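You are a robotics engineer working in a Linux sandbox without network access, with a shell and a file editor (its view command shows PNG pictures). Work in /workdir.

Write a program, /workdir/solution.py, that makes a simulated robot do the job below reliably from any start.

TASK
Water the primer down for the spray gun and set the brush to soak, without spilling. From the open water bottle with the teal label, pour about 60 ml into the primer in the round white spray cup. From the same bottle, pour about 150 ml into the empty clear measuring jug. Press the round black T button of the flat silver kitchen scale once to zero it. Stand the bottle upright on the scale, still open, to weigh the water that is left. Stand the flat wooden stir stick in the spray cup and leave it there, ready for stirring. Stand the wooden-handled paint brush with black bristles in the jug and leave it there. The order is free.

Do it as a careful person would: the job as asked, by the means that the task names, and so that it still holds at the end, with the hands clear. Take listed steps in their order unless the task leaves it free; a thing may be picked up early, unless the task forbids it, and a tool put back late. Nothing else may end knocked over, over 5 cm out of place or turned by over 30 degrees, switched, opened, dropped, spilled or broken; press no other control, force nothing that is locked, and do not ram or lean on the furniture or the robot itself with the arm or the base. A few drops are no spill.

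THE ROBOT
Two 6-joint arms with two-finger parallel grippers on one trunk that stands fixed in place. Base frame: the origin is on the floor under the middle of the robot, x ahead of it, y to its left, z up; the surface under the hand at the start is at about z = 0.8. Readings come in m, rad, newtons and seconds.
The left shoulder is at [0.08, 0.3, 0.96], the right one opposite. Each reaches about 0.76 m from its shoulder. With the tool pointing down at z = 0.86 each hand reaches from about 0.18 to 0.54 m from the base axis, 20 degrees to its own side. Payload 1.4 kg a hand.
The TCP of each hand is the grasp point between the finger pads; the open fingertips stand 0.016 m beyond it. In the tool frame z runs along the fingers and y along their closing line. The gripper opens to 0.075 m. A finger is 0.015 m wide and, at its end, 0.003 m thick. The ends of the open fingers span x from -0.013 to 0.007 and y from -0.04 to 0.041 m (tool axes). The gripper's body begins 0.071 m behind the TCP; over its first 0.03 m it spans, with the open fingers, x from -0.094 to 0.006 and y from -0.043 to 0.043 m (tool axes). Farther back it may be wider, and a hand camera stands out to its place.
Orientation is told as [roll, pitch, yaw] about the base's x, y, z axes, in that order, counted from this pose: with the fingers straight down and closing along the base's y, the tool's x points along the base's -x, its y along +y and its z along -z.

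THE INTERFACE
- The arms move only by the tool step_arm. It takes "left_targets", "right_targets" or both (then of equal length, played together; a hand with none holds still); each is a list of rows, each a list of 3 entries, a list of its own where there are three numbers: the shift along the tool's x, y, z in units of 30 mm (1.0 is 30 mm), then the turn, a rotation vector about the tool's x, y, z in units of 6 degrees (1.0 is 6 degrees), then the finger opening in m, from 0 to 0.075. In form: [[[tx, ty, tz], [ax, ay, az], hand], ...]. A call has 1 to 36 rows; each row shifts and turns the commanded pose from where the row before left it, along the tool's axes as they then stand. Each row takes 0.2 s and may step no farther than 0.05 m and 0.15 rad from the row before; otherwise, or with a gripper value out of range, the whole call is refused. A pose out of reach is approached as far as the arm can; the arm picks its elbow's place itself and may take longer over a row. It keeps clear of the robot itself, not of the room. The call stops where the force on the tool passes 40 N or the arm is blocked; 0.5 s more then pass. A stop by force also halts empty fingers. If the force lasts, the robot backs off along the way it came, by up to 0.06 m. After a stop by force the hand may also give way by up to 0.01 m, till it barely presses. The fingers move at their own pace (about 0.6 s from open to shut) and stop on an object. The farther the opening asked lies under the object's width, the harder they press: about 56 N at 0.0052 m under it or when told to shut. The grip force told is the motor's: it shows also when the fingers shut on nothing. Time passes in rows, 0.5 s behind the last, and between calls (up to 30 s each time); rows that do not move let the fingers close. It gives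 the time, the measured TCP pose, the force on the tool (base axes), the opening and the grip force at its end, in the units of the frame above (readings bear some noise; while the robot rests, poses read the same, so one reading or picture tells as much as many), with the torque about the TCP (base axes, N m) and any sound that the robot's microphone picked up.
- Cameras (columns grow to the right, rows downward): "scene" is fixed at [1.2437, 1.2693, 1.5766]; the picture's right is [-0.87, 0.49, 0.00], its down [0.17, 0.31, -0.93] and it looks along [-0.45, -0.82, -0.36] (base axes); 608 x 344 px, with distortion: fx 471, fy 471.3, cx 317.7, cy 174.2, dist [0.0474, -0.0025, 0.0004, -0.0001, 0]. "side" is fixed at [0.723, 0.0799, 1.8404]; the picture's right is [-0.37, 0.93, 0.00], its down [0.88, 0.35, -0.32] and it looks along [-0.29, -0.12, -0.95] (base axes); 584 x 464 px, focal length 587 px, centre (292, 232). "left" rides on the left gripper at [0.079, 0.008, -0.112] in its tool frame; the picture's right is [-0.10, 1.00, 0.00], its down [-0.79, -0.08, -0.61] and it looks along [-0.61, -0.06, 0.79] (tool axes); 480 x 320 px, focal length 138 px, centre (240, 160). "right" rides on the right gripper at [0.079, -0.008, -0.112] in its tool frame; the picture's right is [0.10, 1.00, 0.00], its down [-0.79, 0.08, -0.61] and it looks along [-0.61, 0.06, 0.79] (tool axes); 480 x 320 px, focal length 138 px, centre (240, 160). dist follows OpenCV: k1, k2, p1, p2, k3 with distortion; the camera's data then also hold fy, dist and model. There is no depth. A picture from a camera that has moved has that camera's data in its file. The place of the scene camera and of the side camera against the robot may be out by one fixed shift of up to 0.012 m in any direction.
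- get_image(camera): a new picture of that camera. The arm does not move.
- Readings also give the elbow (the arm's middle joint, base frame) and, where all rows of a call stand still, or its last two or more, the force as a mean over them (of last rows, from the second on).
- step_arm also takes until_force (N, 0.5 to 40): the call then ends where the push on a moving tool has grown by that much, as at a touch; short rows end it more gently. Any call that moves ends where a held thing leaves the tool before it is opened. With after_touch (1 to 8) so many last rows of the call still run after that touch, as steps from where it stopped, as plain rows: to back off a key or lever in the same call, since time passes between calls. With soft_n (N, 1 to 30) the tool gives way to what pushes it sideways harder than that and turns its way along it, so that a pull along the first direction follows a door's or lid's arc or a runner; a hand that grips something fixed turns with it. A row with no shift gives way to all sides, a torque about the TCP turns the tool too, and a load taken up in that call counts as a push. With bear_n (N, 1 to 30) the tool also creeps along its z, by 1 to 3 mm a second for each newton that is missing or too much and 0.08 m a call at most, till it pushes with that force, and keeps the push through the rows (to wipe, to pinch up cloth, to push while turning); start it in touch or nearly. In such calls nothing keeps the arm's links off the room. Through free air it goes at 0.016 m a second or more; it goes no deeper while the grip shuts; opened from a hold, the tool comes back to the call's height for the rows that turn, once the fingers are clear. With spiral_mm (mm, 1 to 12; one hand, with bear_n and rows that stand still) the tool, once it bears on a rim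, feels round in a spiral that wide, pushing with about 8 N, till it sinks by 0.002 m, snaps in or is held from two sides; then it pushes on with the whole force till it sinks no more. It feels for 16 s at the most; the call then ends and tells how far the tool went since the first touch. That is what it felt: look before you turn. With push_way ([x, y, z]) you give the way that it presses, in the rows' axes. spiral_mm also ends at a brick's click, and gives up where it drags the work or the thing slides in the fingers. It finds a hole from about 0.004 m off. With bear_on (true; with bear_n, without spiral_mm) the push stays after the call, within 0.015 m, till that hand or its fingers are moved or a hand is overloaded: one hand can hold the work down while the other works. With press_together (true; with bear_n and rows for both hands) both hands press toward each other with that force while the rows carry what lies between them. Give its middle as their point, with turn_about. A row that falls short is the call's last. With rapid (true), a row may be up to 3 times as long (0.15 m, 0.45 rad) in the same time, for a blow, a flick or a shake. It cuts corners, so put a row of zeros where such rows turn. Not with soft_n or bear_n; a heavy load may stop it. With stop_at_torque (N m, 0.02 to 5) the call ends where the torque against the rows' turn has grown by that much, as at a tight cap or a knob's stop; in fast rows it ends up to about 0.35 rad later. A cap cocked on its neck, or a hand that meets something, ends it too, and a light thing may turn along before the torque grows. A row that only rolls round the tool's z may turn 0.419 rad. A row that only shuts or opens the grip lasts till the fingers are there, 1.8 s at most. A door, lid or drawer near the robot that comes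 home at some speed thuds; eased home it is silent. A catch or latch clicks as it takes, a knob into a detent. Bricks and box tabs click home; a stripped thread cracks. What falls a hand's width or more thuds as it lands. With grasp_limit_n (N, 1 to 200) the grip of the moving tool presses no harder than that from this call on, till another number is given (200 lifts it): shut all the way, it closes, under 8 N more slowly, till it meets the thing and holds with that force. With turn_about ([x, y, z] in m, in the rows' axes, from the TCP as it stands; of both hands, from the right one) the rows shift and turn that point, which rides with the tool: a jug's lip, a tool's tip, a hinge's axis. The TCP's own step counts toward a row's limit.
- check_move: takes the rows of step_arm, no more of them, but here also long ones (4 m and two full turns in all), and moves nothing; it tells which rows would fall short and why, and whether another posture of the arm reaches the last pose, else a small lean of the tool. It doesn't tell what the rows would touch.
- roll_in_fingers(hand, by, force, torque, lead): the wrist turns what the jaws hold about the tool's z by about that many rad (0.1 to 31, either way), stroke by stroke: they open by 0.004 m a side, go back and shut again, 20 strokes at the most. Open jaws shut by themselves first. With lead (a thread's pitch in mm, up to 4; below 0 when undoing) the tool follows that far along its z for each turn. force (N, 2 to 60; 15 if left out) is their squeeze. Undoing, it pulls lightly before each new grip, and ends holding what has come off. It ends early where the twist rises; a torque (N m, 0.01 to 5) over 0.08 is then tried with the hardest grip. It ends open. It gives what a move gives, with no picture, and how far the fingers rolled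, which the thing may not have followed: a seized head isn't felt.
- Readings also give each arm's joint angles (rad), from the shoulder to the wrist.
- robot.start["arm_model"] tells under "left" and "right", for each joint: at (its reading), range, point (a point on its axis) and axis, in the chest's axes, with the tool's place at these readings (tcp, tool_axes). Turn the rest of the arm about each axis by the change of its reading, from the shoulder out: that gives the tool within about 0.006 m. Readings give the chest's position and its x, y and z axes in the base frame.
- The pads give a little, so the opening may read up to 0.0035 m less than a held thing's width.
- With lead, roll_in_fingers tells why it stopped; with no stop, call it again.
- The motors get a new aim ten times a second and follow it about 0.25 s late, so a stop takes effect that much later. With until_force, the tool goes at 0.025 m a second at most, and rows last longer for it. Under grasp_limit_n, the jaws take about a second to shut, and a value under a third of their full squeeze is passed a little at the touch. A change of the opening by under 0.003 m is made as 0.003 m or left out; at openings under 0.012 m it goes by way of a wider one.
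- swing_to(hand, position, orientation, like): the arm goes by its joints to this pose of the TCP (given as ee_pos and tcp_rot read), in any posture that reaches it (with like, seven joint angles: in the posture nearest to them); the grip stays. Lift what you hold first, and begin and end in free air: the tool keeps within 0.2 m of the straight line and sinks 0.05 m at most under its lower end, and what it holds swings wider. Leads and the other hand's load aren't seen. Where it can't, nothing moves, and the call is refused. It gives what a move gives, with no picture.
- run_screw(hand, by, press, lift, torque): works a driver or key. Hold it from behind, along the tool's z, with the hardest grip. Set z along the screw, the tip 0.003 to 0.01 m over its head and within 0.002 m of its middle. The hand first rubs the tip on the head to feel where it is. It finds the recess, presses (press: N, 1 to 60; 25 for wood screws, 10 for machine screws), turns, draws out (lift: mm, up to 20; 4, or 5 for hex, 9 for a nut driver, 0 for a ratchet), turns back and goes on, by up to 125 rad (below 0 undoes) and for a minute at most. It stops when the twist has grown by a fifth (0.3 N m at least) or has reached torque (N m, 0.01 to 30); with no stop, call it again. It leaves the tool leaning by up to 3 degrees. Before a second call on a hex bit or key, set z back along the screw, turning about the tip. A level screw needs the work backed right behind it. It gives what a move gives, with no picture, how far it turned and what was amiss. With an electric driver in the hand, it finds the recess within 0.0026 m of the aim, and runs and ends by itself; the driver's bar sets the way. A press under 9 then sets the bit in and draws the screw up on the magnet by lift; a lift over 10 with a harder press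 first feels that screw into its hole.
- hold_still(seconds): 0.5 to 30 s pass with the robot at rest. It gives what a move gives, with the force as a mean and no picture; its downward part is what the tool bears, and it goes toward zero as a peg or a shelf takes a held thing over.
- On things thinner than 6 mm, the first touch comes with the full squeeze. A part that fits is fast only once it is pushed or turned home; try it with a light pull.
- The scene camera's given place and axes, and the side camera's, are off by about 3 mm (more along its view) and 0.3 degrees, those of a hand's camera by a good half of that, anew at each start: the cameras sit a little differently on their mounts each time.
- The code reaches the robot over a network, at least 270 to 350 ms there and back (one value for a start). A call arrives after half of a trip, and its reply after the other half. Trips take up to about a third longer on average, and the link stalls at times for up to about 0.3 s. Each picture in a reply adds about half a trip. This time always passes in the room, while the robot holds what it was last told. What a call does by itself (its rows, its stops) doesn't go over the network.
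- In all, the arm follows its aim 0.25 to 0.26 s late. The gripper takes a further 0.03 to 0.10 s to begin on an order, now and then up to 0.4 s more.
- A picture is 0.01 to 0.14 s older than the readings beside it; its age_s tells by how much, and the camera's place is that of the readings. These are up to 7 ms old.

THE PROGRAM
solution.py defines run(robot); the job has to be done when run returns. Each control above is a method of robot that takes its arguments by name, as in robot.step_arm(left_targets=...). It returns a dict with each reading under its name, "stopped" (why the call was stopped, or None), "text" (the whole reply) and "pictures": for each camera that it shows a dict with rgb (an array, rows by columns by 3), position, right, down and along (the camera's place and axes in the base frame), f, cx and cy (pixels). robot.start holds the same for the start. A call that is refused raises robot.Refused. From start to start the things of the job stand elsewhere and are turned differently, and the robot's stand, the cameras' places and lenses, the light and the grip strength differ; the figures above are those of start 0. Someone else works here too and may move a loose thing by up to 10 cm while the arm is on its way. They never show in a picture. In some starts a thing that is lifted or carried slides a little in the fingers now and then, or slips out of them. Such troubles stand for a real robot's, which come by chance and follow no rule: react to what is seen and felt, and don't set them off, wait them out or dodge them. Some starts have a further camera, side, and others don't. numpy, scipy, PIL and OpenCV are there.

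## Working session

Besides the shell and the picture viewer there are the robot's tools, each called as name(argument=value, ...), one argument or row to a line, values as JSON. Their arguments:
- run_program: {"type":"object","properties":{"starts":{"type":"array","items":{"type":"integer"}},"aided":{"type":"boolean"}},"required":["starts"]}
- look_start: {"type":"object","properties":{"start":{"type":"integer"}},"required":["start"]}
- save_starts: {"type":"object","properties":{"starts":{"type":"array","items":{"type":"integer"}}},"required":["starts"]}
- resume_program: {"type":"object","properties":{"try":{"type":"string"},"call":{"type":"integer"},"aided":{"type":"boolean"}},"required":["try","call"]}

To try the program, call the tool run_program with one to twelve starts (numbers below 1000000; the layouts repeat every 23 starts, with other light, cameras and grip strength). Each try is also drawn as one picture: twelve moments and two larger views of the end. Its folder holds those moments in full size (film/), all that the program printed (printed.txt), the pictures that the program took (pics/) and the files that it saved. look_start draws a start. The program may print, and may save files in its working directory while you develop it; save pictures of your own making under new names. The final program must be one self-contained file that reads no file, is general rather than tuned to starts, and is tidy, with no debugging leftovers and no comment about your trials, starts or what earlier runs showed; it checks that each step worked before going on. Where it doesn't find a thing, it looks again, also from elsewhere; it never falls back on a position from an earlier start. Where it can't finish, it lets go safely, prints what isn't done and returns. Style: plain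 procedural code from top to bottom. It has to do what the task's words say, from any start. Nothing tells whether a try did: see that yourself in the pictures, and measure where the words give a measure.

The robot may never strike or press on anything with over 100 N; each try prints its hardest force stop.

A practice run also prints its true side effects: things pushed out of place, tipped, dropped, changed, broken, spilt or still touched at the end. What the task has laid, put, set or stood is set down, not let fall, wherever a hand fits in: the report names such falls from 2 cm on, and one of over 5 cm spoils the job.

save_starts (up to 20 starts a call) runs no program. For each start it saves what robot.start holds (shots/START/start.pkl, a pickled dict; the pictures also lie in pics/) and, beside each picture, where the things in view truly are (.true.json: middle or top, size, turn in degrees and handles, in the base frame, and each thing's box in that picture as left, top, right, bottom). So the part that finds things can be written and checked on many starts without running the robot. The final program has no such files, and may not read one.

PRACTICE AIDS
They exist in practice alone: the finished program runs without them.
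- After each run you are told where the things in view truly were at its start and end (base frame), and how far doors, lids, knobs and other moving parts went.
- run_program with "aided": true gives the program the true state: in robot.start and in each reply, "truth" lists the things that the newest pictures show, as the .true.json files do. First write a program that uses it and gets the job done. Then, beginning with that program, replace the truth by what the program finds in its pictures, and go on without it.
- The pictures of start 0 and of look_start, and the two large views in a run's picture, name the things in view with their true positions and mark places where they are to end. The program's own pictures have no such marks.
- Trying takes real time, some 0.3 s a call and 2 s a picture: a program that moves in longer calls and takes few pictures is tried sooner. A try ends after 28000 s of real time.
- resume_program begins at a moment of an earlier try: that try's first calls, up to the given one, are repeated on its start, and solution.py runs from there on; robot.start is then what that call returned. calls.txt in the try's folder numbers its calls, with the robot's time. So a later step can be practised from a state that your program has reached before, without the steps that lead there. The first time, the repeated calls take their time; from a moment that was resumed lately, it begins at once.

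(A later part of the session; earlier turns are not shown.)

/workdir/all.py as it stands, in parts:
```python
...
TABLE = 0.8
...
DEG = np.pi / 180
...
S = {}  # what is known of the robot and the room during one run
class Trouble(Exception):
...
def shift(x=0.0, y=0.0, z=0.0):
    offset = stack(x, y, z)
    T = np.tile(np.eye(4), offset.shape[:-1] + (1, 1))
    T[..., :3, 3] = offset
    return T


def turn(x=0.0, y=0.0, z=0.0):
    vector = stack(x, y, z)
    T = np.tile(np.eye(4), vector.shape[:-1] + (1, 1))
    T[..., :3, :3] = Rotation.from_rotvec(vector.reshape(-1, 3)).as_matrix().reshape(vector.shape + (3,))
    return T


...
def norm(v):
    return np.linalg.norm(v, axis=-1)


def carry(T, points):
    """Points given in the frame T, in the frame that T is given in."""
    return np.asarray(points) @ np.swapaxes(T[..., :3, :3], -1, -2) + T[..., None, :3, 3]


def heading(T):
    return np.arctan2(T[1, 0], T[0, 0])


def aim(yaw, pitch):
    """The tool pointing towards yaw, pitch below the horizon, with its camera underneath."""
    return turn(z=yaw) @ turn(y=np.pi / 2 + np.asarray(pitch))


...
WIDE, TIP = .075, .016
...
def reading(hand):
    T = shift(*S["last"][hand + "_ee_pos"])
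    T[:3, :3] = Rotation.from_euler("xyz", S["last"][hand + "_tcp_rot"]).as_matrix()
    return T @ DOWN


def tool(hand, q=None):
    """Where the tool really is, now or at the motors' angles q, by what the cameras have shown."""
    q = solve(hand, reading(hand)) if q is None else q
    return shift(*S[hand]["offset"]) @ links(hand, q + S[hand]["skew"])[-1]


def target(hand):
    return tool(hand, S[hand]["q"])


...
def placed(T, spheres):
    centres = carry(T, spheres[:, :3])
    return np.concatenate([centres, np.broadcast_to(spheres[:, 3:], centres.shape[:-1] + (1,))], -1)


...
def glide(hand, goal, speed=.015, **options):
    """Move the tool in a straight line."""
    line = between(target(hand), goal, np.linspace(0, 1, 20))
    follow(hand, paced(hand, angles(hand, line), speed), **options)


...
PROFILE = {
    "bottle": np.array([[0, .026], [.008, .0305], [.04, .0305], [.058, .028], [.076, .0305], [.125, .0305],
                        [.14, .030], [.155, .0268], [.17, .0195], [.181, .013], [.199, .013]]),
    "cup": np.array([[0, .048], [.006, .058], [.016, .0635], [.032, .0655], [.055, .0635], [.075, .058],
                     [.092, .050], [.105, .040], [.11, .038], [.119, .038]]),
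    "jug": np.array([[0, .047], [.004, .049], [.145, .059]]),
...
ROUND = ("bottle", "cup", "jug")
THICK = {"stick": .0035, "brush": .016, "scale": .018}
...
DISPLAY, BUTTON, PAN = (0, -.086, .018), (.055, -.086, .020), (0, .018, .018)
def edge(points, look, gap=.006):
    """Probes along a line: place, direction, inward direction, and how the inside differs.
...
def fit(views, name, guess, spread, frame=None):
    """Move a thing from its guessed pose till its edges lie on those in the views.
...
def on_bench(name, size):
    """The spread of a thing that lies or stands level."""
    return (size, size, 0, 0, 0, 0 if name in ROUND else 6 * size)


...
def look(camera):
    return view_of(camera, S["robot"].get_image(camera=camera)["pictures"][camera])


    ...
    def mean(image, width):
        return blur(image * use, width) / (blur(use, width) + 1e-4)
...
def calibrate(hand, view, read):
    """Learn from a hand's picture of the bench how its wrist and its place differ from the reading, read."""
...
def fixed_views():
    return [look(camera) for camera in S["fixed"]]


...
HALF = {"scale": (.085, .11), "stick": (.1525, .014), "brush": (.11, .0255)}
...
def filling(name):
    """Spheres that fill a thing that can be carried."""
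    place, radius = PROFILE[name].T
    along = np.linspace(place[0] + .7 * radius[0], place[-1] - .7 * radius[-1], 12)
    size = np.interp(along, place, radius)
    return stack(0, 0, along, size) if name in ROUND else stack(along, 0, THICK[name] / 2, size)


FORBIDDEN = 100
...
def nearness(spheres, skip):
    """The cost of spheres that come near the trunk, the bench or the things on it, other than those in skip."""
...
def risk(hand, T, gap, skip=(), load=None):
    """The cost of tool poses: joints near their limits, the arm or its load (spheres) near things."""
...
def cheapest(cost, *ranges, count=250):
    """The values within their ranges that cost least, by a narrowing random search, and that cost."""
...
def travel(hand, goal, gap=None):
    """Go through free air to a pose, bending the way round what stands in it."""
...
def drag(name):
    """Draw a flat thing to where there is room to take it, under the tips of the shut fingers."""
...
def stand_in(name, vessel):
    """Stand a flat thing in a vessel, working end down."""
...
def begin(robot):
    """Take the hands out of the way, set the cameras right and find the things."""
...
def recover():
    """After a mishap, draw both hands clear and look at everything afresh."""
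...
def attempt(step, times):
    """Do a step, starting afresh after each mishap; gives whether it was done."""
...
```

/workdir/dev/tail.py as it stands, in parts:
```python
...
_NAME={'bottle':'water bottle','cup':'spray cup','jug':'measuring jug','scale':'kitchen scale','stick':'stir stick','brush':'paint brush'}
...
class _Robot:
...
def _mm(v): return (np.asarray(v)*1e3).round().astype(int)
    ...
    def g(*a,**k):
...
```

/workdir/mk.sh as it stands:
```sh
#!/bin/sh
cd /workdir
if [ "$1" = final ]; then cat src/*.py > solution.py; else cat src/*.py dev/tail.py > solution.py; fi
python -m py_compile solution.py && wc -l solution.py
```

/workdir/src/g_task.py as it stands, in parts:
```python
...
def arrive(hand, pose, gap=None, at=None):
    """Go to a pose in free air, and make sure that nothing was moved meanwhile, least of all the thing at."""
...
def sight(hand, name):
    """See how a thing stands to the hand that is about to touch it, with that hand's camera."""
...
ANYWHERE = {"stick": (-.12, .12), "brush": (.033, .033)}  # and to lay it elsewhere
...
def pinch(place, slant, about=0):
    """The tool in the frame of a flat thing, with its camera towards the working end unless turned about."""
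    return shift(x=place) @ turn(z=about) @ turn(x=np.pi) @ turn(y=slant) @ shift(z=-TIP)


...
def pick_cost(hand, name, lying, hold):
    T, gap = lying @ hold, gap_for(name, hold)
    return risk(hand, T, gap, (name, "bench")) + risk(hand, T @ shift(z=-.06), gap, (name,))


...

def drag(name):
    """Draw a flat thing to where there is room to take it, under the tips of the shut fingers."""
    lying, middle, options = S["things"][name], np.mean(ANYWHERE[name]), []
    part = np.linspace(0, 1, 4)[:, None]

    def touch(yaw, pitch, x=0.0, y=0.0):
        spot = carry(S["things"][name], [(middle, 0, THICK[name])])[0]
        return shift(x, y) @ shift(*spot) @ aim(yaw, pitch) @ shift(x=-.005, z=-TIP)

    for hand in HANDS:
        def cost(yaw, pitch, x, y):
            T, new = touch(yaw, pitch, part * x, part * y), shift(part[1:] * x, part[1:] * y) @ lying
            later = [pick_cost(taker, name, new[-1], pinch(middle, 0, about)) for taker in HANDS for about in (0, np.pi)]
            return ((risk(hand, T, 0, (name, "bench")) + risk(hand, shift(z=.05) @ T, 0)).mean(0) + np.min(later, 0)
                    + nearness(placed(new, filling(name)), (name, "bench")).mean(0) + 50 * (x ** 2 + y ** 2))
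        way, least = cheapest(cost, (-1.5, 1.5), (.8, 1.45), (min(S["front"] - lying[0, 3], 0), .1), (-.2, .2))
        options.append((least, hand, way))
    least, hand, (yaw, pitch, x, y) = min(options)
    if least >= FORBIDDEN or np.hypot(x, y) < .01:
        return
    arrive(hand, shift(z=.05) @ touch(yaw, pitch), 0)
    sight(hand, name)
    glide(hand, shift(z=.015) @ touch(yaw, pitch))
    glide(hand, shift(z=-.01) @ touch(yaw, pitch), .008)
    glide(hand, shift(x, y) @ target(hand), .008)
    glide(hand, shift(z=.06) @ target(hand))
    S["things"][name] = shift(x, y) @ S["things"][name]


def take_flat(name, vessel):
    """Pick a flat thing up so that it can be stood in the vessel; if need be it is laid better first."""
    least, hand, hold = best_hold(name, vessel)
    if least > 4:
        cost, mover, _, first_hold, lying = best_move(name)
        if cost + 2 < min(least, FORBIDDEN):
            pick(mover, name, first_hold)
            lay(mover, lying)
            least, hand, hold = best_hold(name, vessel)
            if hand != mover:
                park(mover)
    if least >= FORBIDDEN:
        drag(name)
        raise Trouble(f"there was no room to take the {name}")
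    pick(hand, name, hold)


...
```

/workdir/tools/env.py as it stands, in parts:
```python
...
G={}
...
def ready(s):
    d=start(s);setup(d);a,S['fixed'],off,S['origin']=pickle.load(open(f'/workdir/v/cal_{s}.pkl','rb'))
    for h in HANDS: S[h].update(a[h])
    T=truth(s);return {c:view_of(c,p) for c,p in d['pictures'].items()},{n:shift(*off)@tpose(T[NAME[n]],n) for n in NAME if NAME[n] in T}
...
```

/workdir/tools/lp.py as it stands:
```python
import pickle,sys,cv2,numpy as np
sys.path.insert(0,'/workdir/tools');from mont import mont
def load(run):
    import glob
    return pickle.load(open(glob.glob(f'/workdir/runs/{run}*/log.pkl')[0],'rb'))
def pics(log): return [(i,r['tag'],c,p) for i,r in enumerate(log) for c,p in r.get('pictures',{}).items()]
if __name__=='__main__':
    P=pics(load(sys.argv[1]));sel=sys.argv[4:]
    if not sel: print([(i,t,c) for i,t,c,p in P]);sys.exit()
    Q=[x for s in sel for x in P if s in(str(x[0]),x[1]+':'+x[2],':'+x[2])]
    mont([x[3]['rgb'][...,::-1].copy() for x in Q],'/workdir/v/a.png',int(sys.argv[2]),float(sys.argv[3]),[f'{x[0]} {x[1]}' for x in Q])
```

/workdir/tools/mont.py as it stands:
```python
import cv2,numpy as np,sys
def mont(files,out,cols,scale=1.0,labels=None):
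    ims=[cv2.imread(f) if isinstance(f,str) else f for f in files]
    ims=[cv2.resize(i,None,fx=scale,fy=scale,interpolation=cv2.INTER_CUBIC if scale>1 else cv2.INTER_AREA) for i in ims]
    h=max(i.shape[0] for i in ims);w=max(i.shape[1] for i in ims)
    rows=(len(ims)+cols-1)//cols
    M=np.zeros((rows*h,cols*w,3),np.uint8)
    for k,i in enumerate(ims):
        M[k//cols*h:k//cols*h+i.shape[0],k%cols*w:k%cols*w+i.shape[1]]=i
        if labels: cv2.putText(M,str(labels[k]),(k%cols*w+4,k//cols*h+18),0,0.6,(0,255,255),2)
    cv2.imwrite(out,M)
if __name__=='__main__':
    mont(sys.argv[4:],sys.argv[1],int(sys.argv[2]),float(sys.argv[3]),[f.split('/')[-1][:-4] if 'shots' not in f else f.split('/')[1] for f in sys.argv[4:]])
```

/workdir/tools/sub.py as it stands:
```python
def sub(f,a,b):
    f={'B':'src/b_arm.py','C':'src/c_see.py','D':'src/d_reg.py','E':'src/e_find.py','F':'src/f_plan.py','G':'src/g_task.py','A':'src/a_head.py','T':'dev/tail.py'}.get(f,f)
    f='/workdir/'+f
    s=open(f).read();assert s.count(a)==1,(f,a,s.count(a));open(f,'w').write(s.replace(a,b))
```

run_program(
  starts=[5620,5623,5628],
  aided=true,
)

```text
start 5620: the program ran to its end; ended at 175 s after 73 calls; force stops 0; side effects: none; picture: runs/059_start5620/film.png
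truly, at the start (base frame, m): kitchen scale tare button middle [0.354, 0.075, 0.819], slid to -0.0 (shut 0.0, open 0.002); water bottle middle [0.688, 0.101, 0.9], turned 180.0 degrees; spray cup middle [0.466, -0.057, 0.859], turned -90.0 degrees; measuring jug middle [0.483, -0.216, 0.872], turned 5.0 degrees; kitchen scale pan top [0.458, 0.13, 0.818], turned -90.0 degrees; stir stick middle [0.277, -0.093, 0.802], turned -96.0 degrees; paint brush middle [0.319, -0.365, 0.808], turned -180.0 degrees; water bottle cap middle [0.31, 0.17, 0.805], turned -90.0 degrees; kitchen scale middle [0.44, 0.13, 0.809], turned -90.0 degrees
truly, at the end (base frame, m): kitchen scale tare button middle [0.354, 0.075, 0.819], slid to -0.0 (shut 0.0, open 0.002); water bottle middle [0.688, 0.101, 0.9], turned 180.0 degrees; spray cup middle [0.466, -0.057, 0.859], turned -90.0 degrees; measuring jug middle [0.483, -0.216, 0.872], turned 5.0 degrees; kitchen scale pan top [0.458, 0.13, 0.818], turned -90.0 degrees; stir stick middle [0.293, -0.105, 0.802], turned -96.0 degrees; paint brush middle [0.337, -0.393, 0.808], turned 180.0 degrees; water bottle cap middle [0.31, 0.17, 0.805], turned -90.0 degrees; kitchen scale middle [0.44, 0.13, 0.809], turned -90.0 degrees
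truly, parts that move: kitchen scale tare button slides from 0 (shut) to 2 (open) mm: -0 at the start, -0 to -0 on the way, -0 at the end
stick meant [  5 -54] did [ 11 -23   0] -96.0 -96.0
stick meant [ 8 24] did [ 5 11  0] -96.0 -96.0
brush meant [ 62 -41] did [ 44 -29   0] -180.0 -179.0
brush meant [-39  -1] did [-26   1   0] -179.0 180.0

start 5623: the program ran to its end; ended at 191 s after 74 calls; force stops 0; side effects: none; picture: runs/059_start5623/film.png
truly, at the start (base frame, m): kitchen scale tare button middle [0.454, 0.225, 0.819], slid to -0.0 (shut 0.0, open 0.002); water bottle middle [0.727, 0.216, 0.9], turned -3.0 degrees; spray cup middle [0.557, 0.075, 0.859], turned 57.0 degrees; measuring jug middle [0.565, -0.114, 0.873], turned 179.0 degrees; kitchen scale pan top [0.558, 0.28, 0.818], turned -90.0 degrees; stir stick middle [0.386, 0.119, 0.802], turned -85.0 degrees; paint brush middle [0.419, -0.215, 0.808], turned -180.0 degrees; water bottle cap middle [0.41, 0.32, 0.805], turned -90.0 degrees; kitchen scale middle [0.54, 0.28, 0.809], turned -90.0 degrees
truly, at the end (base frame, m): kitchen scale tare button middle [0.454, 0.225, 0.819], slid to -0.0 (shut 0.0, open 0.002); water bottle middle [0.727, 0.216, 0.9], turned -3.0 degrees; spray cup middle [0.557, 0.075, 0.859], turned 57.0 degrees; measuring jug middle [0.565, -0.114, 0.873], turned 179.0 degrees; kitchen scale pan top [0.558, 0.28, 0.818], turned -90.0 degrees; stir stick middle [0.39, 0.116, 0.802], turned -85.0 degrees; paint brush middle [0.439, -0.249, 0.808], turned -178.0 degrees; water bottle cap middle [0.41, 0.32, 0.805], turned -90.0 degrees; kitchen scale middle [0.54, 0.28, 0.809], turned -90.0 degrees
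truly, parts that move: kitchen scale tare button slides from 0 (shut) to 2 (open) mm: -0 at the start, -0 to -0 on the way, -0 at the end
stick meant [  0 -48] did [ 2 -8  0] -85.0 -85.0
stick meant [11 34] did [2 5 0] -85.0 -85.0
brush meant [ 61 -48] did [ 60 -34   0] -180.0 -179.0
brush meant [-43  -1] did [-40   0   0] -179.0 -178.0

start 5628: the program ran to its end; ended at 122 s after 50 calls; force stops 0; side effects: none; picture: runs/059_start5628/film.png
truly, at the start (base frame, m): kitchen scale tare button middle [0.404, 0.225, 0.819], slid to -0.0 (shut 0.0, open 0.002); water bottle middle [0.788, 0.203, 0.9], turned -49.0 degrees; spray cup middle [0.562, 0.072, 0.86], turned 12.0 degrees; measuring jug middle [0.562, -0.193, 0.873], turned 90.0 degrees; kitchen scale pan top [0.508, 0.28, 0.818], turned -90.0 degrees; stir stick middle [0.37, 0.08, 0.802], turned -90.0 degrees; paint brush middle [0.369, -0.215, 0.808], turned -180.0 degrees; water bottle cap middle [0.36, 0.32, 0.805], turned -90.0 degrees; kitchen scale middle [0.49, 0.28, 0.809], turned -90.0 degrees
truly, at the end (base frame, m): kitchen scale tare button middle [0.404, 0.225, 0.819], slid to -0.0 (shut 0.0, open 0.002); water bottle middle [0.788, 0.203, 0.9], turned -49.0 degrees; spray cup middle [0.562, 0.072, 0.86], turned 12.0 degrees; measuring jug middle [0.562, -0.193, 0.873], turned 90.0 degrees; kitchen scale pan top [0.508, 0.28, 0.818], turned -90.0 degrees; stir stick middle [0.37, 0.08, 0.802], turned -90.0 degrees; paint brush middle [0.378, -0.285, 0.808], turned -177.0 degrees; water bottle cap middle [0.36, 0.32, 0.805], turned -90.0 degrees; kitchen scale middle [0.49, 0.28, 0.809], turned -90.0 degrees
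truly, parts that move: kitchen scale tare button slides from 0 (shut) to 2 (open) mm: -0 at the start, -0 to -0 on the way, -0 at the end
stick meant [0 0] did [0 0 0] -90.0 -90.0
stick meant [0 0] did [0 0 0] -90.0 -90.0
brush meant [ 23 -67] did [ 27 -58   0] -180.0 -178.0
brush meant [-20 -16] did [-18 -12   0] -178.0 -177.0
```

```bash
cd /workdir; for s in 5620 5623 5628; do grep -A9 "> drag" runs/059_start$s/out.txt | grep -v "fit \|reg \|survey\|cal " | cut -c1-150; done | head -0; for s in 5620 5623; do awk '/> drag/{p=1} /> recover/{p=0} p' runs/059_start$s/out.txt | grep -v "fit \|reg \|survey\|cal \|bent" | cut -c1-150; done | awk '!/n=(1[0-9]|2[0-9]|3[0-9]) at.*0\.8[5-9]/' | head -64
```

```text
> drag stick #13 t=14.6 real=58
 plan [-1.218  1.25   0.    -0.049] cost 0.17
 plan [-0.947  1.334  0.    -0.049] cost 0.17
   r #17 n=6 at [ 0.276 -0.105  0.835] err [ 1 -2 -3] [-0.2 -0.2 -0. ] op 0.0 40.6 F [0.3, 0.5, 2.5]
   r #18 n=7 at [ 0.276 -0.105  0.81 ] err [ 1 -2 12] [-0.2 -0.1  0.2] op 0.0 40.6 F [-1.7, -0.7, 14.0]
   r #19 n=12 at [ 0.276 -0.155  0.81 ] err [12 21 11] [ 5.3 -2.5  0.1] op 0.0 41.0 F [0.5, 4.5, 4.5]
   r #20 n=9 at [ 0.276 -0.155  0.87 ] err [-1  0  1] [0.3 0.2 0. ] op 0.0 40.5 F [-0.1, 0.0, -2.6]
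> drag stick #29 t=64.9 real=115
 plan [-0.543  1.366  0.002  0.028] cost 3.18
 plan [1.499 1.194 0.002 0.028] cost 3.18
   r #33 n=6 at [ 0.287 -0.128  0.835] err [-1 -1 -2] [-0.4  0.3 -0.1] op 0.0 41.1 F [-1.5, -0.3, 2.2]
   r #34 n=7 at [ 0.287 -0.128  0.81 ] err [-1 -1 11] [-0.4  0.1 -0.1] op 0.0 41.1 F [-3.4, -2.2, 17.2]
   r #35 n=8 at [ 0.289 -0.1    0.81 ] err [  1 -17  11] [-4.  -0.4 -1.9] op 0.0 41.3 F [-3.6, -8.5, 15.3]
   r #36 n=9 at [ 0.289 -0.1    0.87 ] err [ 1 -3  1] [-0.8 -0.1 -0.4] op 0.0 40.8 F [-0.2, -0.3, -2.3]
> drag brush #44 t=105.4 real=167
 plan [-1.188  0.8   -0.005  0.102] cost 50594.79
 plan [ 0.056  1.45   0.059 -0.039] cost 0.26
   r #48 n=7 at [ 0.286 -0.373  0.847] err [ 0  1 -3] [ 0.3  0.1 -0.2] op 0.0 40.6 F [-0.1, -0.9, 2.0]
   r #49 n=7 at [ 0.286 -0.373  0.822] err [ 0  1 19] [-0.   0.2 -0.2] op 0.0 40.9 F [-1.8, 0.8, 24.9]
   r #50 n=16 at [ 0.344 -0.411  0.822] err [-36  22  20] [ 4.9  8.  -0.9] op 0.0 40.8 F [-6.6, 4.6, 17.6]
   r #51 n=9 at [ 0.344 -0.411  0.882] err [0 2 0] [ 0.8  0.1 -0. ] op 0.0 40.8 F [-0.6, 0.6, -2.2]
> drag brush #59 t=136.4 real=215
 plan [-1.277  0.8   -0.062  0.193] cost 76258.68
 plan [-1.476  1.369 -0.037  0.001] cost 0.73
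   r #63 n=6 at [ 0.322 -0.404  0.848] err [-1  1 -2] [-0.2  0.1 -0.1] op 0.0 41.1 F [-0.5, 0.0, 2.0]
   r #64 n=7 at [ 0.322 -0.404  0.823] err [ 0  1 16] [ 0.6 -0.3  0.5] op 0.0 40.9 F [-2.6, 0.5, 18.3]
   r #65 n=9 at [ 0.285 -0.403  0.823] err [34 -1 16] [ 0.3 -7.9  0.1] op 0.0 41.0 F [3.2, 1.3, 8.4]
   r #66 n=9 at [ 0.285 -0.403  0.883] err [1 2 1] [ 0.6 -0.4 -0.2] op 0.0 40.4 F [0.0, 0.6, -1.6]
> drag stick #13 t=17.7 real=54
 plan [ 0.363  1.095  0.    -0.049] cost 0.12
 plan [ 1.322  1.058  0.    -0.049] cost 0.12
   l #17 n=6 at [0.387 0.117 0.835] err [-1  0 -4] [ 0.1  0.1 -0.3] op 0.0 39.3 F [-3.7, 2.9, 0.4]
   l #18 n=7 at [0.387 0.117 0.81 ] err [-2  0  6] [ 0.1  0.1 -0.4] op 0.0 39.4 F [-2.2, -1.0, 9.2]
   l #19 n=12 at [0.387 0.068 0.81 ] err [5 8 7] [ 2.1 -1.1  0.4] op 0.0 40.1 F [-3.4, 4.8, 3.5]
   l #20 n=9 at [0.387 0.068 0.87 ] err [0 2 1] [ 0.9 -0.3  0.2] op 0.0 39.8 F [0.4, 1.0, -2.2]
> drag stick #28 t=63.1 real=105
 plan [0.766 0.914 0.016 0.029] cost 0.80
 plan [0.91  0.946 0.016 0.029] cost 0.80
   r #33 n=6 at [0.384 0.111 0.834] err [ 0  0 -1] [ 0.2 -0.   0.1] op 0.0 40.9 F [0.3, 0.0, 1.3]
   r #34 n=7 at [0.384 0.111 0.809] err [ 5  8 14] [ 2.1 -1.4  0.1] op 0.0 41.6 F [-0.4, -0.6, 5.3]
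   r #35 n=9 at [0.4   0.14  0.809] err [-1 -8 12] [-1.4  0.3 -0.3] op 0.0 41.3 F [-5.5, -8.2, 5.7]
   r #36 n=9 at [0.4   0.14  0.869] err [ 0 -2 -3] [-0.7  0.  -0.3] op 0.0 41.7 F [0.5, -0.8, -2.1]
> drag brush #45 t=108.9 real=164
 plan [-0.923  0.8    0.045 -0.029] cost 1.72
 plan [ 1.01   1.275  0.057 -0.043] cost 0.39
   r #49 n=6 at [ 0.39  -0.219  0.848] err [ 0  0 -1] [-0.1 -0.1 -0.3] op 0.0 45.4 F [-0.2, 1.6, 1.1]
   r #50 n=7 at [ 0.39  -0.219  0.823] err [ 1  0 12] [ 0.1 -0.1  0.1] op 0.0 44.8 F [-0.2, 0.2, 12.6]
   r #51 n=16 at [ 0.447 -0.262  0.823] err [ 3  8 12] [ 1.9 -0.8  0.2] op 0.0 45.0 F [-6.3, 1.6, 6.2]
   r #52 n=9 at [ 0.447 -0.262  0.883] err [-1  2  0] [0.6 0.5 0.1] op 0.0 45.1 F [0.3, 0.7, -2.1]
> drag brush #60 t=146.6 real=218
 plan [-0.971  0.8   -0.053  0.009] cost 25094.39
 plan [-1.275  1.336 -0.048  0.   ] cost 0.12
   r #64 n=6 at [ 0.451 -0.251  0.848] err [-1  1  0] [-0.   0.1  0. ] op 0.0 45.7 F [-2.9, -1.1, 2.4]
   r #65 n=7 at [ 0.451 -0.251  0.823] err [1 0 8] [ 0.1 -0.1  0.1] op 0.0 44.8 F [1.4, 0.8, 7.9]
   r #66 n=12 at [ 0.403 -0.251  0.823] err [16  3  9] [ 0.6 -3.7 -0.5] op 0.0 45.0 F [5.4, -0.3, 3.2]
   r #67 n=9 at [ 0.403 -0.251  0.883] err [-1  1  1] [ 0.   0.1 -0.1] op 0.0 45.2 F [-0.2, -0.1, -1.8]
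```

```bash
cd /workdir; cat > tools/s5.py <<'E'
from env import *
import re
for k in ('arrive','sight','glide'): G[k]=lambda *a,**k:None
ims=[]
for l in (open('v/s4_0.txt').read()+open('v/s4_1.txt').read()).split('\n'):
    m=re.match(r'(\d+) stick (\w+) \[(.*?)\] (\S+) rooms.* (\w+)$',l)
    if not m or not('D' in m[5] or 'F' in m[5]): continue
    s=int(m[1]);_,T=ready(s);S['things']=dict(T);S['front']=min(t[0,3] for t in T.values());S['things']['bottle']=shift(*carry(T['scale'],[PAN])[0])
    N=shift(*map(float,m[3].split()),TABLE)@turn(z=float(m[4])*DEG);S['things']['stick']=N;drag('stick');M=S['things']['stick']
    im=np.full((260,260,3),255,np.uint8);P=lambda p:np.int32(np.c_[(.4-p[:,1])*330,(.85-p[:,0])*330])
    for n,t in {**S['things'],'old':N}.items():
        if n in ROUND: cv2.circle(im,tuple(P(t[None,:3,3])[0].tolist()),int(330*PROFILE[n][:,1].max()),(0,0,0))
        else:
            a,b=HALF['stick' if n=='old' else n];c=P(carry(t,[(a,b,0),(a,-b,0),(-a,-b,0),(-a,b,0)]));col=(0,0,255) if n=='old' else (0,160,0) if n=='stick' else (0,0,0)
            cv2.polylines(im,[c],True,col);cv2.circle(im,tuple(((c[0]+c[1])//2).tolist()),2,col,-1)
    cv2.putText(im,f'{s} {m[2]} {m[5]}',(3,12),0,.4,(255,0,0));ims.append(im)
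while len(ims)%6: ims.append(ims[0]*0)
cv2.imwrite('v/a.png',np.vstack([np.hstack(ims[i:i+6]) for i in range(0,len(ims),6)]))
E
python tools/s5.py
```

```text
(no output)
```

View /workdir/v/a.png

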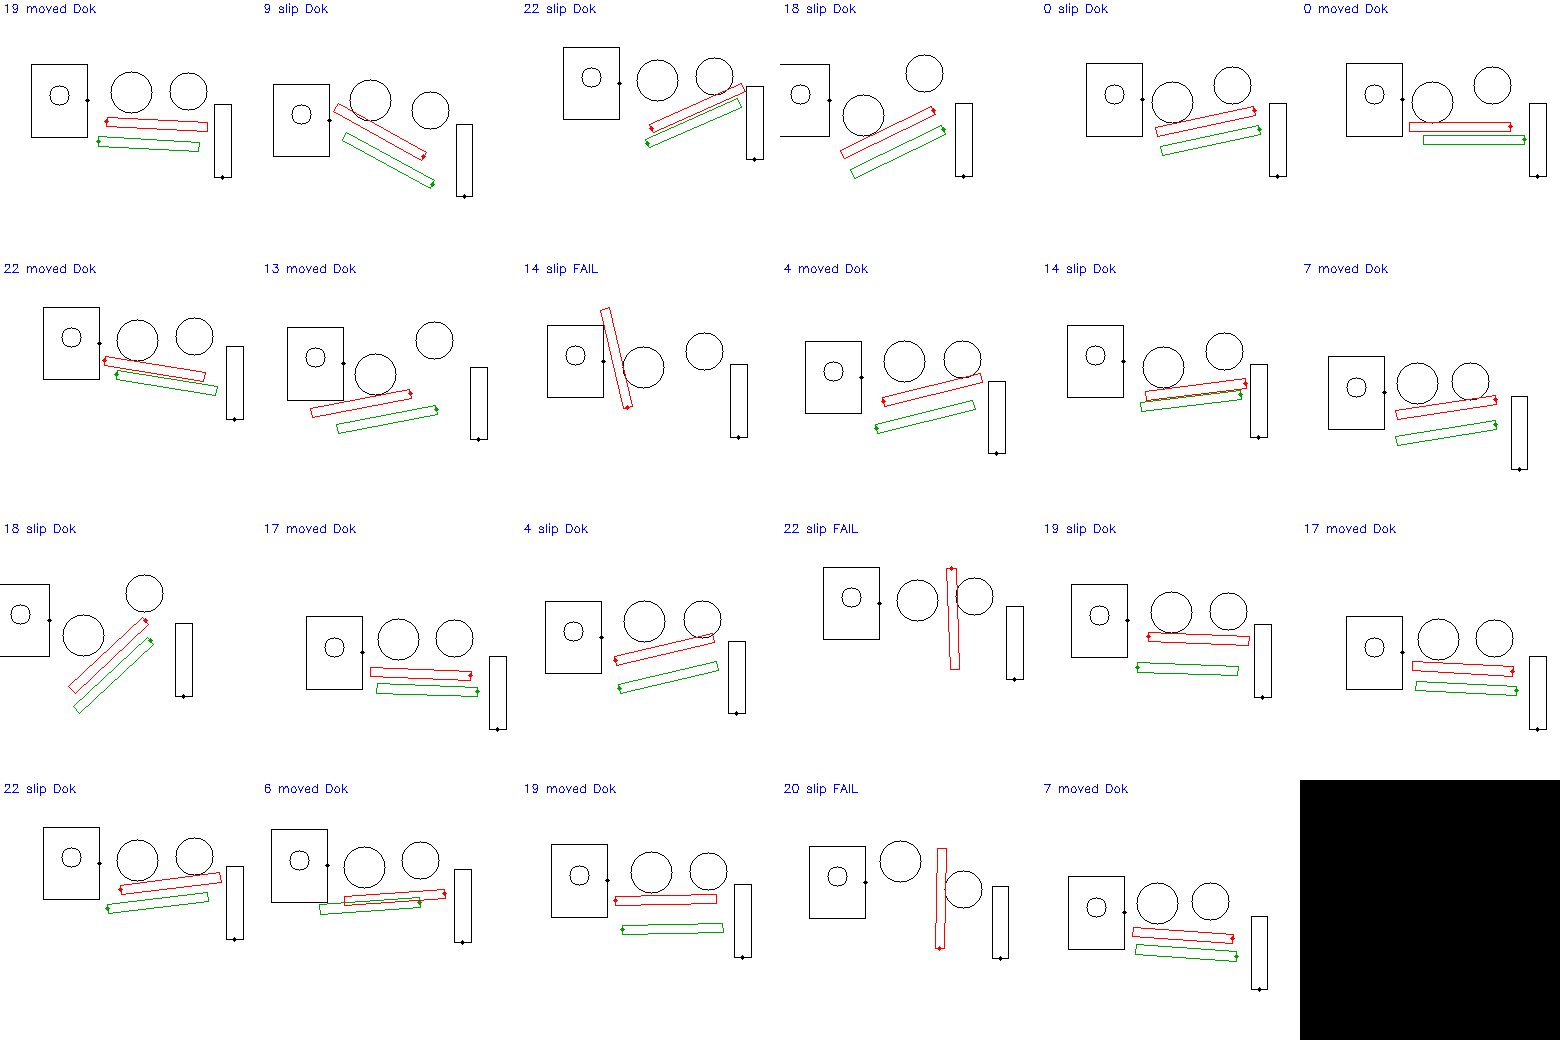

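```bash
cd /workdir; cat > dev/resume.py <<'E'
def _run(robot):
    begin(robot);hand,name='left','stick';k=0
    for gap,pitch,depth,yaw in [(g,p,d,y) for g in (0,.014) for p in (.9,1.15,1.42) for d,y in ((.004,0),(.004,0),(.01,0),(.01,0))]:
        k+=1;x=.035*(1 if k%2 else -1)
        def touch():
            spot = carry(S["things"][name], [(0, 0, THICK[name])])[0]
            return shift(*spot) @ aim(yaw, pitch) @ shift(x=-.005, z=-TIP)
        travel(hand, shift(z=.05) @ touch(), gap);robot.get_image(camera='side');a=dict(_TR[_NAME[name]])
        view=look(hand);calibrate(hand,view,reading(hand));S['things'][name]=fit([view],name,S['things'][name],on_bench(name,.01))[0]
        glide(hand, shift(z=.015) @ touch())
        glide(hand, shift(z=-depth) @ touch(), .008);p=tool(hand)[:3,3];F=S['last'][hand+'_contact_force'][2];e=(tool(hand)-target(hand))[2,3]
        glide(hand, shift(x) @ target(hand), .008);q=tool(hand)[:3,3]
        glide(hand, shift(z=.05) @ target(hand))
        robot.get_image(camera='side');robot.get_image(camera='left');c=_TR[_NAME[name]];d=np.subtract(c['centre'],a['centre'])
        S['things'][name]=shift(*d)@S['things'][name]
        print(gap,pitch,depth,'F',F,'e',_mm(e),'hand',_mm(q-p)[0],'stick',_mm(d)[:2],c['yaw'])
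E
./mk.sh
```

```text
1812 solution.py
```

run_program(
  starts=[5623,5602],
  aided=true,
)

```text
start 5623: the program ran to its end; ended at 316 s after 178 calls; force stops 1, the hardest at 40 N; side effects: none; picture: runs/060_start5623/film.png
truly, at the start (base frame, m): kitchen scale tare button middle [0.454, 0.225, 0.819], slid to -0.0 (shut 0.0, open 0.002); water bottle middle [0.727, 0.216, 0.9], turned -3.0 degrees; spray cup middle [0.557, 0.075, 0.859], turned 57.0 degrees; measuring jug middle [0.565, -0.114, 0.873], turned 179.0 degrees; kitchen scale pan top [0.558, 0.28, 0.818], turned -90.0 degrees; stir stick middle [0.386, 0.119, 0.802], turned -85.0 degrees; paint brush middle [0.419, -0.215, 0.808], turned -180.0 degrees; water bottle cap middle [0.41, 0.32, 0.805], turned -90.0 degrees; kitchen scale middle [0.54, 0.28, 0.809], turned -90.0 degrees
truly, at the end (base frame, m): kitchen scale tare button middle [0.454, 0.225, 0.819], slid to -0.0 (shut 0.0, open 0.002); water bottle middle [0.727, 0.216, 0.9], turned -3.0 degrees; spray cup middle [0.561, 0.074, 0.859], turned 57.0 degrees; measuring jug middle [0.565, -0.114, 0.873], turned 179.0 degrees; kitchen scale pan top [0.558, 0.28, 0.818], turned -90.0 degrees; stir stick middle [0.406, 0.113, 0.802], turned -85.0 degrees; paint brush middle [0.419, -0.215, 0.808], turned -180.0 degrees; kitchen scale middle [0.54, 0.28, 0.809], turned -90.0 degrees; water bottle cap middle [0.41, 0.32, 0.805], turned -90.0 degrees
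truly, parts that move: kitchen scale tare button slides from 0 (shut) to 2 (open) mm: -0 at the start, -0 to -0 on the way, -0 at the end
0 0.9 0.004 F 5.7 e 1 hand 34 stick [5 0] -85.0
0 0.9 0.004 F 4.3 e 0 hand -36 stick [-1 -1] -85.0
0 0.9 0.01 F 6.1 e 6 hand 26 stick [6 0] -85.0
0 0.9 0.01 F 8.2 e 6 hand -33 stick [-2 -1] -85.0
0 1.15 0.004 F 2.4 e -1 hand 33 stick [2 0] -85.0
0 1.15 0.004 F 3.1 e -1 hand -33 stick [-1  0] -85.0
0 1.15 0.01 F 7.9 e 4 hand 27 stick [ 4 -1] -85.0
0 1.15 0.01 F 5.8 e 5 hand -28 stick [-2  0] -85.0
0 1.42 0.004 F 3.7 e 0 hand 23 stick [2 0] -85.0
0 1.42 0.004 F 3.2 e 0 hand -33 stick [-1  0] -85.0
0 1.42 0.01 F 7.8 e 6 hand 23 stick [5 0] -85.0
0 1.42 0.01 F 7.3 e 6 hand -24 stick [-2 -1] -85.0
0.014 0.9 0.004 F 3.0 e 2 hand 27 stick [5 0] -85.0
0.014 0.9 0.004 F 4.7 e 2 hand -35 stick [-3  0] -85.0
0.014 0.9 0.01 F 7.9 e 7 hand 20 stick [ 2 -1] -85.0
0.014 0.9 0.01 F 7.2 e 7 hand -32 stick [-5  0] -85.0
0.014 1.15 0.004 F 6.4 e 1 hand 29 stick [ 6 -1] -85.0
0.014 1.15 0.004 F 5.8 e 1 hand -27 stick [-3  0] -85.0
^^^^^^
  File "solution.py", line 221, in follow
    raise Trouble("the arm was stopped: " + stop)
<run_path>.Trouble: the arm was stopped: stopped in row 9 (left hand): the force on the tool passed its limit at 40 N (the readings are from after the stop); the commanded pose is now the measured one

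start 5602: the program ran to its end; ended at 443 s after 228 calls; force stops 0; side effects: spray cup was pushed out of place; picture: runs/060_start5602/film.png
truly, at the start (base frame, m): kitchen scale tare button middle [0.454, 0.175, 0.819], slid to -0.0 (shut 0.0, open 0.002); water bottle middle [0.822, 0.172, 0.9], turned -114.0 degrees; spray cup middle [0.506, 0.047, 0.859], turned -87.0 degrees; measuring jug middle [0.599, -0.135, 0.873], turned -158.0 degrees; kitchen scale pan top [0.558, 0.23, 0.818], turned -90.0 degrees; stir stick middle [0.371, 0.025, 0.802], turned -86.0 degrees; paint brush middle [0.419, -0.265, 0.808], turned -180.0 degrees; water bottle cap middle [0.41, 0.27, 0.805], turned -90.0 degrees; kitchen scale middle [0.54, 0.23, 0.809], turned -90.0 degrees
truly, at the end (base frame, m): kitchen scale tare button middle [0.454, 0.175, 0.819], slid to -0.0 (shut 0.0, open 0.002); water bottle middle [0.822, 0.172, 0.9], turned -114.0 degrees; spray cup middle [0.557, 0.048, 0.859], turned -79.0 degrees; measuring jug middle [0.599, -0.135, 0.873], turned -158.0 degrees; kitchen scale pan top [0.558, 0.23, 0.818], turned -90.0 degrees; stir stick middle [0.394, 0.019, 0.802], turned -86.0 degrees; paint brush middle [0.419, -0.265, 0.808], turned -180.0 degrees; water bottle cap middle [0.41, 0.27, 0.805], turned -90.0 degrees; kitchen scale middle [0.54, 0.23, 0.809], turned -90.0 degrees
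truly, parts that move: kitchen scale tare button slides from 0 (shut) to 2 (open) mm: -0 at the start, -0 to -0 on the way, -0 at the end
0 0.9 0.004 F 3.7 e 2 hand 32 stick [6 0] -86.0
0 0.9 0.004 F 2.8 e 1 hand -36 stick [-1  0] -86.0
0 0.9 0.01 F 4.6 e 7 hand 32 stick [10 -1] -86.0
0 0.9 0.01 F 5.0 e 8 hand -33 stick [-5 -1] -86.0
0 1.15 0.004 F 2.9 e 1 hand 29 stick [1 0] -86.0
0 1.15 0.004 F 3.3 e 1 hand -34 stick [-1  0] -86.0
0 1.15 0.01 F 5.5 e 8 hand 30 stick [11 -1] -86.0
0 1.15 0.01 F 4.9 e 7 hand -28 stick [-3 -1] -86.0
0 1.42 0.004 F 9.1 e 18 hand 25 stick [0 0] -86.0
0 1.42 0.004 F 0.1 e 0 hand -34 stick [0 0] -86.0
0 1.42 0.01 F 4.4 e 5 hand 23 stick [2 0] -86.0
0 1.42 0.01 F 4.9 e 6 hand -27 stick [-4  0] -86.0
0.014 0.9 0.004 F 2.8 e 1 hand 34 stick [2 0] -86.0
0.014 0.9 0.004 F 2.8 e 1 hand -35 stick [0 0] -86.0
0.014 0.9 0.01 F 6.1 e 7 hand 30 stick [ 8 -1] -86.0
0.014 0.9 0.01 F 5.4 e 7 hand -32 stick [-5  0] -86.0
0.014 1.15 0.004 F 1.9 e 1 hand 33 stick [1 0] -86.0
0.014 1.15 0.004 F 1.1 e 1 hand -34 stick [-1  0] -86.0
0.014 1.15 0.01 F 5.9 e 6 hand 30 stick [6 0] -86.0
0.014 1.15 0.01 F 5.6 e 7 hand -28 stick [-4 -1] -86.0
0.014 1.42 0.004 F 1.9 e 1 hand 22 stick [0 0] -86.0
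0.014 1.42 0.004 F 2.4 e 1 hand -35 stick [-2  0] -86.0
0.014 1.42 0.01 F 6.5 e 6 hand 24 stick [5 0] -86.0
0.014 1.42 0.01 F 5.1 e 6 hand -27 stick [-3  0] -86.0
```

```bash
cd /workdir; python - <<'E'
import sys,re
s=open('src/g_task.py').read()
a=s.index('def drag(name):');b=s.index('def take_flat(')
new='''def drag(name):
    """Slide a flat thing to where there is room to take it, with the tips of the shut fingers.

    The brush follows fingers that press on it; the smooth stick has to be pushed by its edge.
    """
    lying, middle, options = S["things"][name], np.mean(ANYWHERE[name]), []
    part, by_edge = np.linspace(0, 1, 4)[:, None], name == "stick"

    def touch(done, yaw, pitch, place, along, aside):
        behind, top = (np.sign(aside) * (HALF[name][1] + .02 - .012 * done), 0) if by_edge else (0, THICK[name])
        spot = S["things"][name] @ shift(middle + place + done * along, done * aside - behind, top)
        return spot @ turn(z=-heading(S["things"][name])) @ aim(yaw, pitch) @ shift(x=-.005, z=-TIP)

    for hand in HANDS:
        def cost(yaw, pitch, place, along, aside):
            T, new = touch(part, yaw, pitch, place, along, aside), lying @ shift(part[1:] * along, part[1:] * aside)
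            later = [pick_cost(taker, name, new[-1], pinch(middle, 0, about))
                     for taker in HANDS for about in (0, np.pi)]
            return ((risk(hand, T, 0, (name, "bench")) + risk(hand, shift(z=.05) @ T, 0)).mean(0)
                    + nearness(placed(new, filling(name)), (name, "bench")).mean(0) + np.min(later, 0)
                    + FORBIDDEN * (new[-1, :, 0, 3] < min(S["front"], lying[0, 3]))
                    + 500 * place ** 2 + 50 * (along ** 2 + aside ** 2))
        ranges = ((-.05, .05), (0, 0)) if by_edge else ((0, 0), (-.15, .15))
        way, least = cheapest(cost, (-1.5, 1.5), (.8, 1.45), *ranges, (-.15, .15))
        options.append((least, hand, way))
    least, hand, way = min(options)
    if least < FORBIDDEN and norm(way[3:]) > .01:
        arrive(hand, shift(z=.05) @ touch(0, *way), 0)
        sight(hand, name)
        for done, height, speed in ((0, .015, .015), (0, -.008, .008), (1, -.008, .008), (1, .05, .015)):
            glide(hand, shift(z=height) @ touch(done, *way), speed)
        S["things"][name] = S["things"][name] @ shift(*way[3:])


'''
open('src/g_task.py','w').write(s[:a]+new+s[b:])
E
(OMP_NUM_THREADS=1 timeout 560 python tools/s4.py 0 400 > v/s4_0.txt 2>&1 &); OMP_NUM_THREADS=1 timeout 560 python tools/s4.py 1 400 > v/s4_1.txt 2>&1; cat v/s4_?.txt | awk '{print $2,$3,$NF}' | sort | uniq -c; grep -h FAIL v/s4_?.txt
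```

```text
      4 brush moved DMok
      1 brush moved Dok
     84 brush moved Mok
    111 brush moved ok
      2 brush slip DMok
     13 brush slip Dok
     70 brush slip Mok
    115 brush slip ok
     10 stick moved Dok
      1 stick moved FAIL
     16 stick moved Mok
    173 stick moved ok
      1 stick slip DMok
      7 stick slip Dok
      4 stick slip FAIL
     34 stick slip Mok
    154 stick slip ok
22 stick slip [ 0.522 -0.138] 114 rooms [0.052, 0.008, 0.094] FAIL
0 stick moved [ 0.465 -0.084] -90 rooms [0.004, 0.064, 0.016] FAIL
14 stick slip [0.553 0.107] -167 rooms [0.001, 0.201, 0.006] FAIL
22 stick slip [ 0.55  -0.125] 2 rooms [0.03, 0.004, 0.204] FAIL
20 stick slip [ 0.491 -0.088] 179 rooms [0.051, 0.004, 0.214] FAIL
```

```bash
cd /workdir; cat > dev/resume.py <<'E'
def _run(robot):
    begin(robot);g=globals();old=g['pick_cost'];name='stick'
    for _ in range(2):
        goal=S['things'][name][0,3]+.1
        g['pick_cost']=lambda h,n,new,hold:600*abs(new[...,0,3]-goal)
        fixed_views();a=dict(_TR[_NAME[name]]);b=S['things'][name][:2,3]
        try: drag(name)
        except Trouble as e: print(e)
        m=S['things'][name][:2,3]-b
        recover();c=_TR[_NAME[name]]
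        print(name,'meant',_mm(m),'did',_mm(np.subtract(c['centre'],a['centre'])),a['yaw'],c['yaw'])
    g['pick_cost']=old
    print(attempt(lambda:stand_in('stick','cup'),8))
E
./mk.sh
```

```text
1817 solution.py
```

run_program(
  starts=[5631,5608,5619,5606],
  aided=true,
)

```text
start 5631: the program ran to its end; ended at 268 s after 87 calls; force stops 0; side effects: none; picture: runs/061_start5631/film.png
truly, at the start (base frame, m): kitchen scale tare button middle [0.454, 0.175, 0.819], slid to -0.0 (shut 0.0, open 0.002); water bottle middle [0.743, 0.012, 0.9], turned 46.0 degrees; spray cup middle [0.567, 0.011, 0.859], turned 76.0 degrees; measuring jug middle [0.57, -0.175, 0.872], turned -90.0 degrees; kitchen scale pan top [0.558, 0.23, 0.818], turned -90.0 degrees; stir stick middle [0.394, -0.02, 0.802], turned 80.0 degrees; paint brush middle [0.419, -0.265, 0.808], turned -180.0 degrees; water bottle cap middle [0.41, 0.27, 0.805], turned -90.0 degrees; kitchen scale middle [0.54, 0.23, 0.809], turned -90.0 degrees
truly, at the end (base frame, m): kitchen scale tare button middle [0.454, 0.175, 0.819], slid to -0.0 (shut 0.0, open 0.002); water bottle middle [0.743, 0.012, 0.9], turned 46.0 degrees; spray cup middle [0.567, 0.011, 0.859], turned 76.0 degrees; measuring jug middle [0.57, -0.175, 0.872], turned -90.0 degrees; kitchen scale pan top [0.558, 0.23, 0.818], turned -90.0 degrees; stir stick middle [0.606, 0.006, 0.932], turned 174.0 degrees; paint brush middle [0.419, -0.265, 0.808], turned -180.0 degrees; water bottle cap middle [0.41, 0.27, 0.805], turned -90.0 degrees; kitchen scale middle [0.54, 0.23, 0.809], turned -90.0 degrees
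truly, parts that move: kitchen scale tare button slides from 0 (shut) to 2 (open) mm: -0 at the start, -0 to -0 on the way, -0 at the end
stick meant [ 85 -20] did [75 -8  0] 80.0 93.0
stick meant [17 -5] did [9 1 0] 93.0 94.0
Mishap: there was no room to take the stick
True

start 5608: the program ran to its end; ended at 269 s after 94 calls; force stops 1, the hardest at 40 N; side effects: none; picture: runs/061_start5608/film.png
truly, at the start (base frame, m): kitchen scale tare button middle [0.454, 0.175, 0.819], slid to -0.0 (shut 0.0, open 0.002); water bottle middle [0.743, 0.012, 0.9], turned 46.0 degrees; spray cup middle [0.567, 0.011, 0.859], turned 76.0 degrees; measuring jug middle [0.57, -0.175, 0.872], turned -90.0 degrees; kitchen scale pan top [0.558, 0.23, 0.818], turned -90.0 degrees; stir stick middle [0.394, -0.02, 0.802], turned 80.0 degrees; paint brush middle [0.419, -0.265, 0.808], turned -180.0 degrees; water bottle cap middle [0.41, 0.27, 0.805], turned -90.0 degrees; kitchen scale middle [0.54, 0.23, 0.809], turned -90.0 degrees
truly, at the end (base frame, m): kitchen scale tare button middle [0.454, 0.175, 0.819], slid to -0.0 (shut 0.0, open 0.002); water bottle middle [0.743, 0.012, 0.9], turned 46.0 degrees; spray cup middle [0.567, 0.011, 0.859], turned 76.0 degrees; measuring jug middle [0.57, -0.175, 0.872], turned -90.0 degrees; kitchen scale pan top [0.558, 0.23, 0.818], turned -90.0 degrees; stir stick middle [0.603, -0.003, 0.932], turned 157.0 degrees; paint brush middle [0.419, -0.265, 0.808], turned -180.0 degrees; water bottle cap middle [0.41, 0.27, 0.805], turned -90.0 degrees; kitchen scale middle [0.54, 0.23, 0.809], turned -90.0 degrees
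truly, parts that move: kitchen scale tare button slides from 0 (shut) to 2 (open) mm: -0 at the start, -0 to -0 on the way, -0 at the end
the arm was stopped: stopped in row 19 (left hand): the force on the tool passed its limit at 40 N (the readings are from after the stop); the commanded pose is now the measured one
stick meant [ 0 -9] did [0 0 0] 80.0 80.0
stick meant [ 89 -23] did [37 -8  0] 80.0 84.0
True

start 5619: the program ran to its end; ended at 239 s after 78 calls; force stops 0; side effects: none; picture: runs/061_start5619/film.png
truly, at the start (base frame, m): kitchen scale tare button middle [0.354, 0.175, 0.819], slid to -0.0 (shut 0.0, open 0.002); water bottle middle [0.682, 0.081, 0.9], turned -138.0 degrees; spray cup middle [0.469, 0.045, 0.859], turned -4.0 degrees; measuring jug middle [0.462, -0.116, 0.872], turned 176.0 degrees; kitchen scale pan top [0.458, 0.23, 0.818], turned -90.0 degrees; stir stick middle [0.327, -0.027, 0.802], turned -89.0 degrees; paint brush middle [0.319, -0.265, 0.808], turned -180.0 degrees; kitchen scale middle [0.44, 0.23, 0.809], turned -90.0 degrees; water bottle cap middle [0.31, 0.27, 0.805], turned -90.0 degrees; paint can key middle [0.834, 0.271, 0.803], turned -51.0 degrees
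truly, at the end (base frame, m): kitchen scale tare button middle [0.354, 0.175, 0.819], slid to -0.0 (shut 0.0, open 0.002); water bottle middle [0.682, 0.081, 0.9], turned -138.0 degrees; spray cup middle [0.469, 0.045, 0.859], turned -4.0 degrees; measuring jug middle [0.462, -0.116, 0.872], turned 176.0 degrees; kitchen scale pan top [0.458, 0.23, 0.818], turned -90.0 degrees; stir stick middle [0.507, 0.051, 0.932], turned -171.0 degrees; paint brush middle [0.319, -0.265, 0.808], turned -180.0 degrees; water bottle cap middle [0.31, 0.27, 0.805], turned -90.0 degrees; kitchen scale middle [0.44, 0.23, 0.809], turned -90.0 degrees
truly, parts that move: kitchen scale tare button slides from 0 (shut) to 2 (open) mm: -0 at the start, -0 to -0 on the way, -0 at the end
stick meant [68 -5] did [67  2  0] -89.0 -86.0
stick meant [0 0] did [0 0 0] -86.0 -86.0
Mishap: there was no room to take the stick
True

start 5606: the program ran to its end; ended at 149 s after 51 calls; force stops 0; side effects: none; picture: runs/061_start5606/film.png
truly, at the start (base frame, m): kitchen scale tare button middle [0.354, 0.125, 0.819], slid to -0.0 (shut 0.0, open 0.002); water bottle middle [0.675, 0.001, 0.9], turned -174.0 degrees; spray cup middle [0.482, -0.015, 0.86], turned 91.0 degrees; measuring jug middle [0.497, -0.186, 0.873], turned -13.0 degrees; kitchen scale pan top [0.458, 0.18, 0.818], turned -90.0 degrees; stir stick middle [0.32, -0.02, 0.802], turned -90.0 degrees; paint brush middle [0.319, -0.315, 0.808], turned -180.0 degrees; water bottle cap middle [0.31, 0.22, 0.805], turned -90.0 degrees; kitchen scale middle [0.44, 0.18, 0.809], turned -90.0 degrees
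truly, at the end (base frame, m): kitchen scale tare button middle [0.354, 0.125, 0.819], slid to -0.0 (shut 0.0, open 0.002); water bottle middle [0.675, 0.001, 0.9], turned -174.0 degrees; spray cup middle [0.482, -0.015, 0.86], turned 91.0 degrees; measuring jug middle [0.497, -0.186, 0.873], turned -13.0 degrees; kitchen scale pan top [0.458, 0.18, 0.818], turned -90.0 degrees; stir stick middle [0.52, -0.019, 0.931], turned 172.0 degrees; paint brush middle [0.319, -0.315, 0.808], turned -180.0 degrees; water bottle cap middle [0.31, 0.22, 0.805], turned -90.0 degrees; kitchen scale middle [0.44, 0.18, 0.809], turned -90.0 degrees
truly, parts that move: kitchen scale tare button slides from 0 (shut) to 2 (open) mm: -0 at the start, -0 to -0 on the way, -0 at the end
stick meant [0 0] did [0 0 0] -90.0 -90.0
stick meant [0 0] did [0 0 0] -90.0 -90.0
True
```

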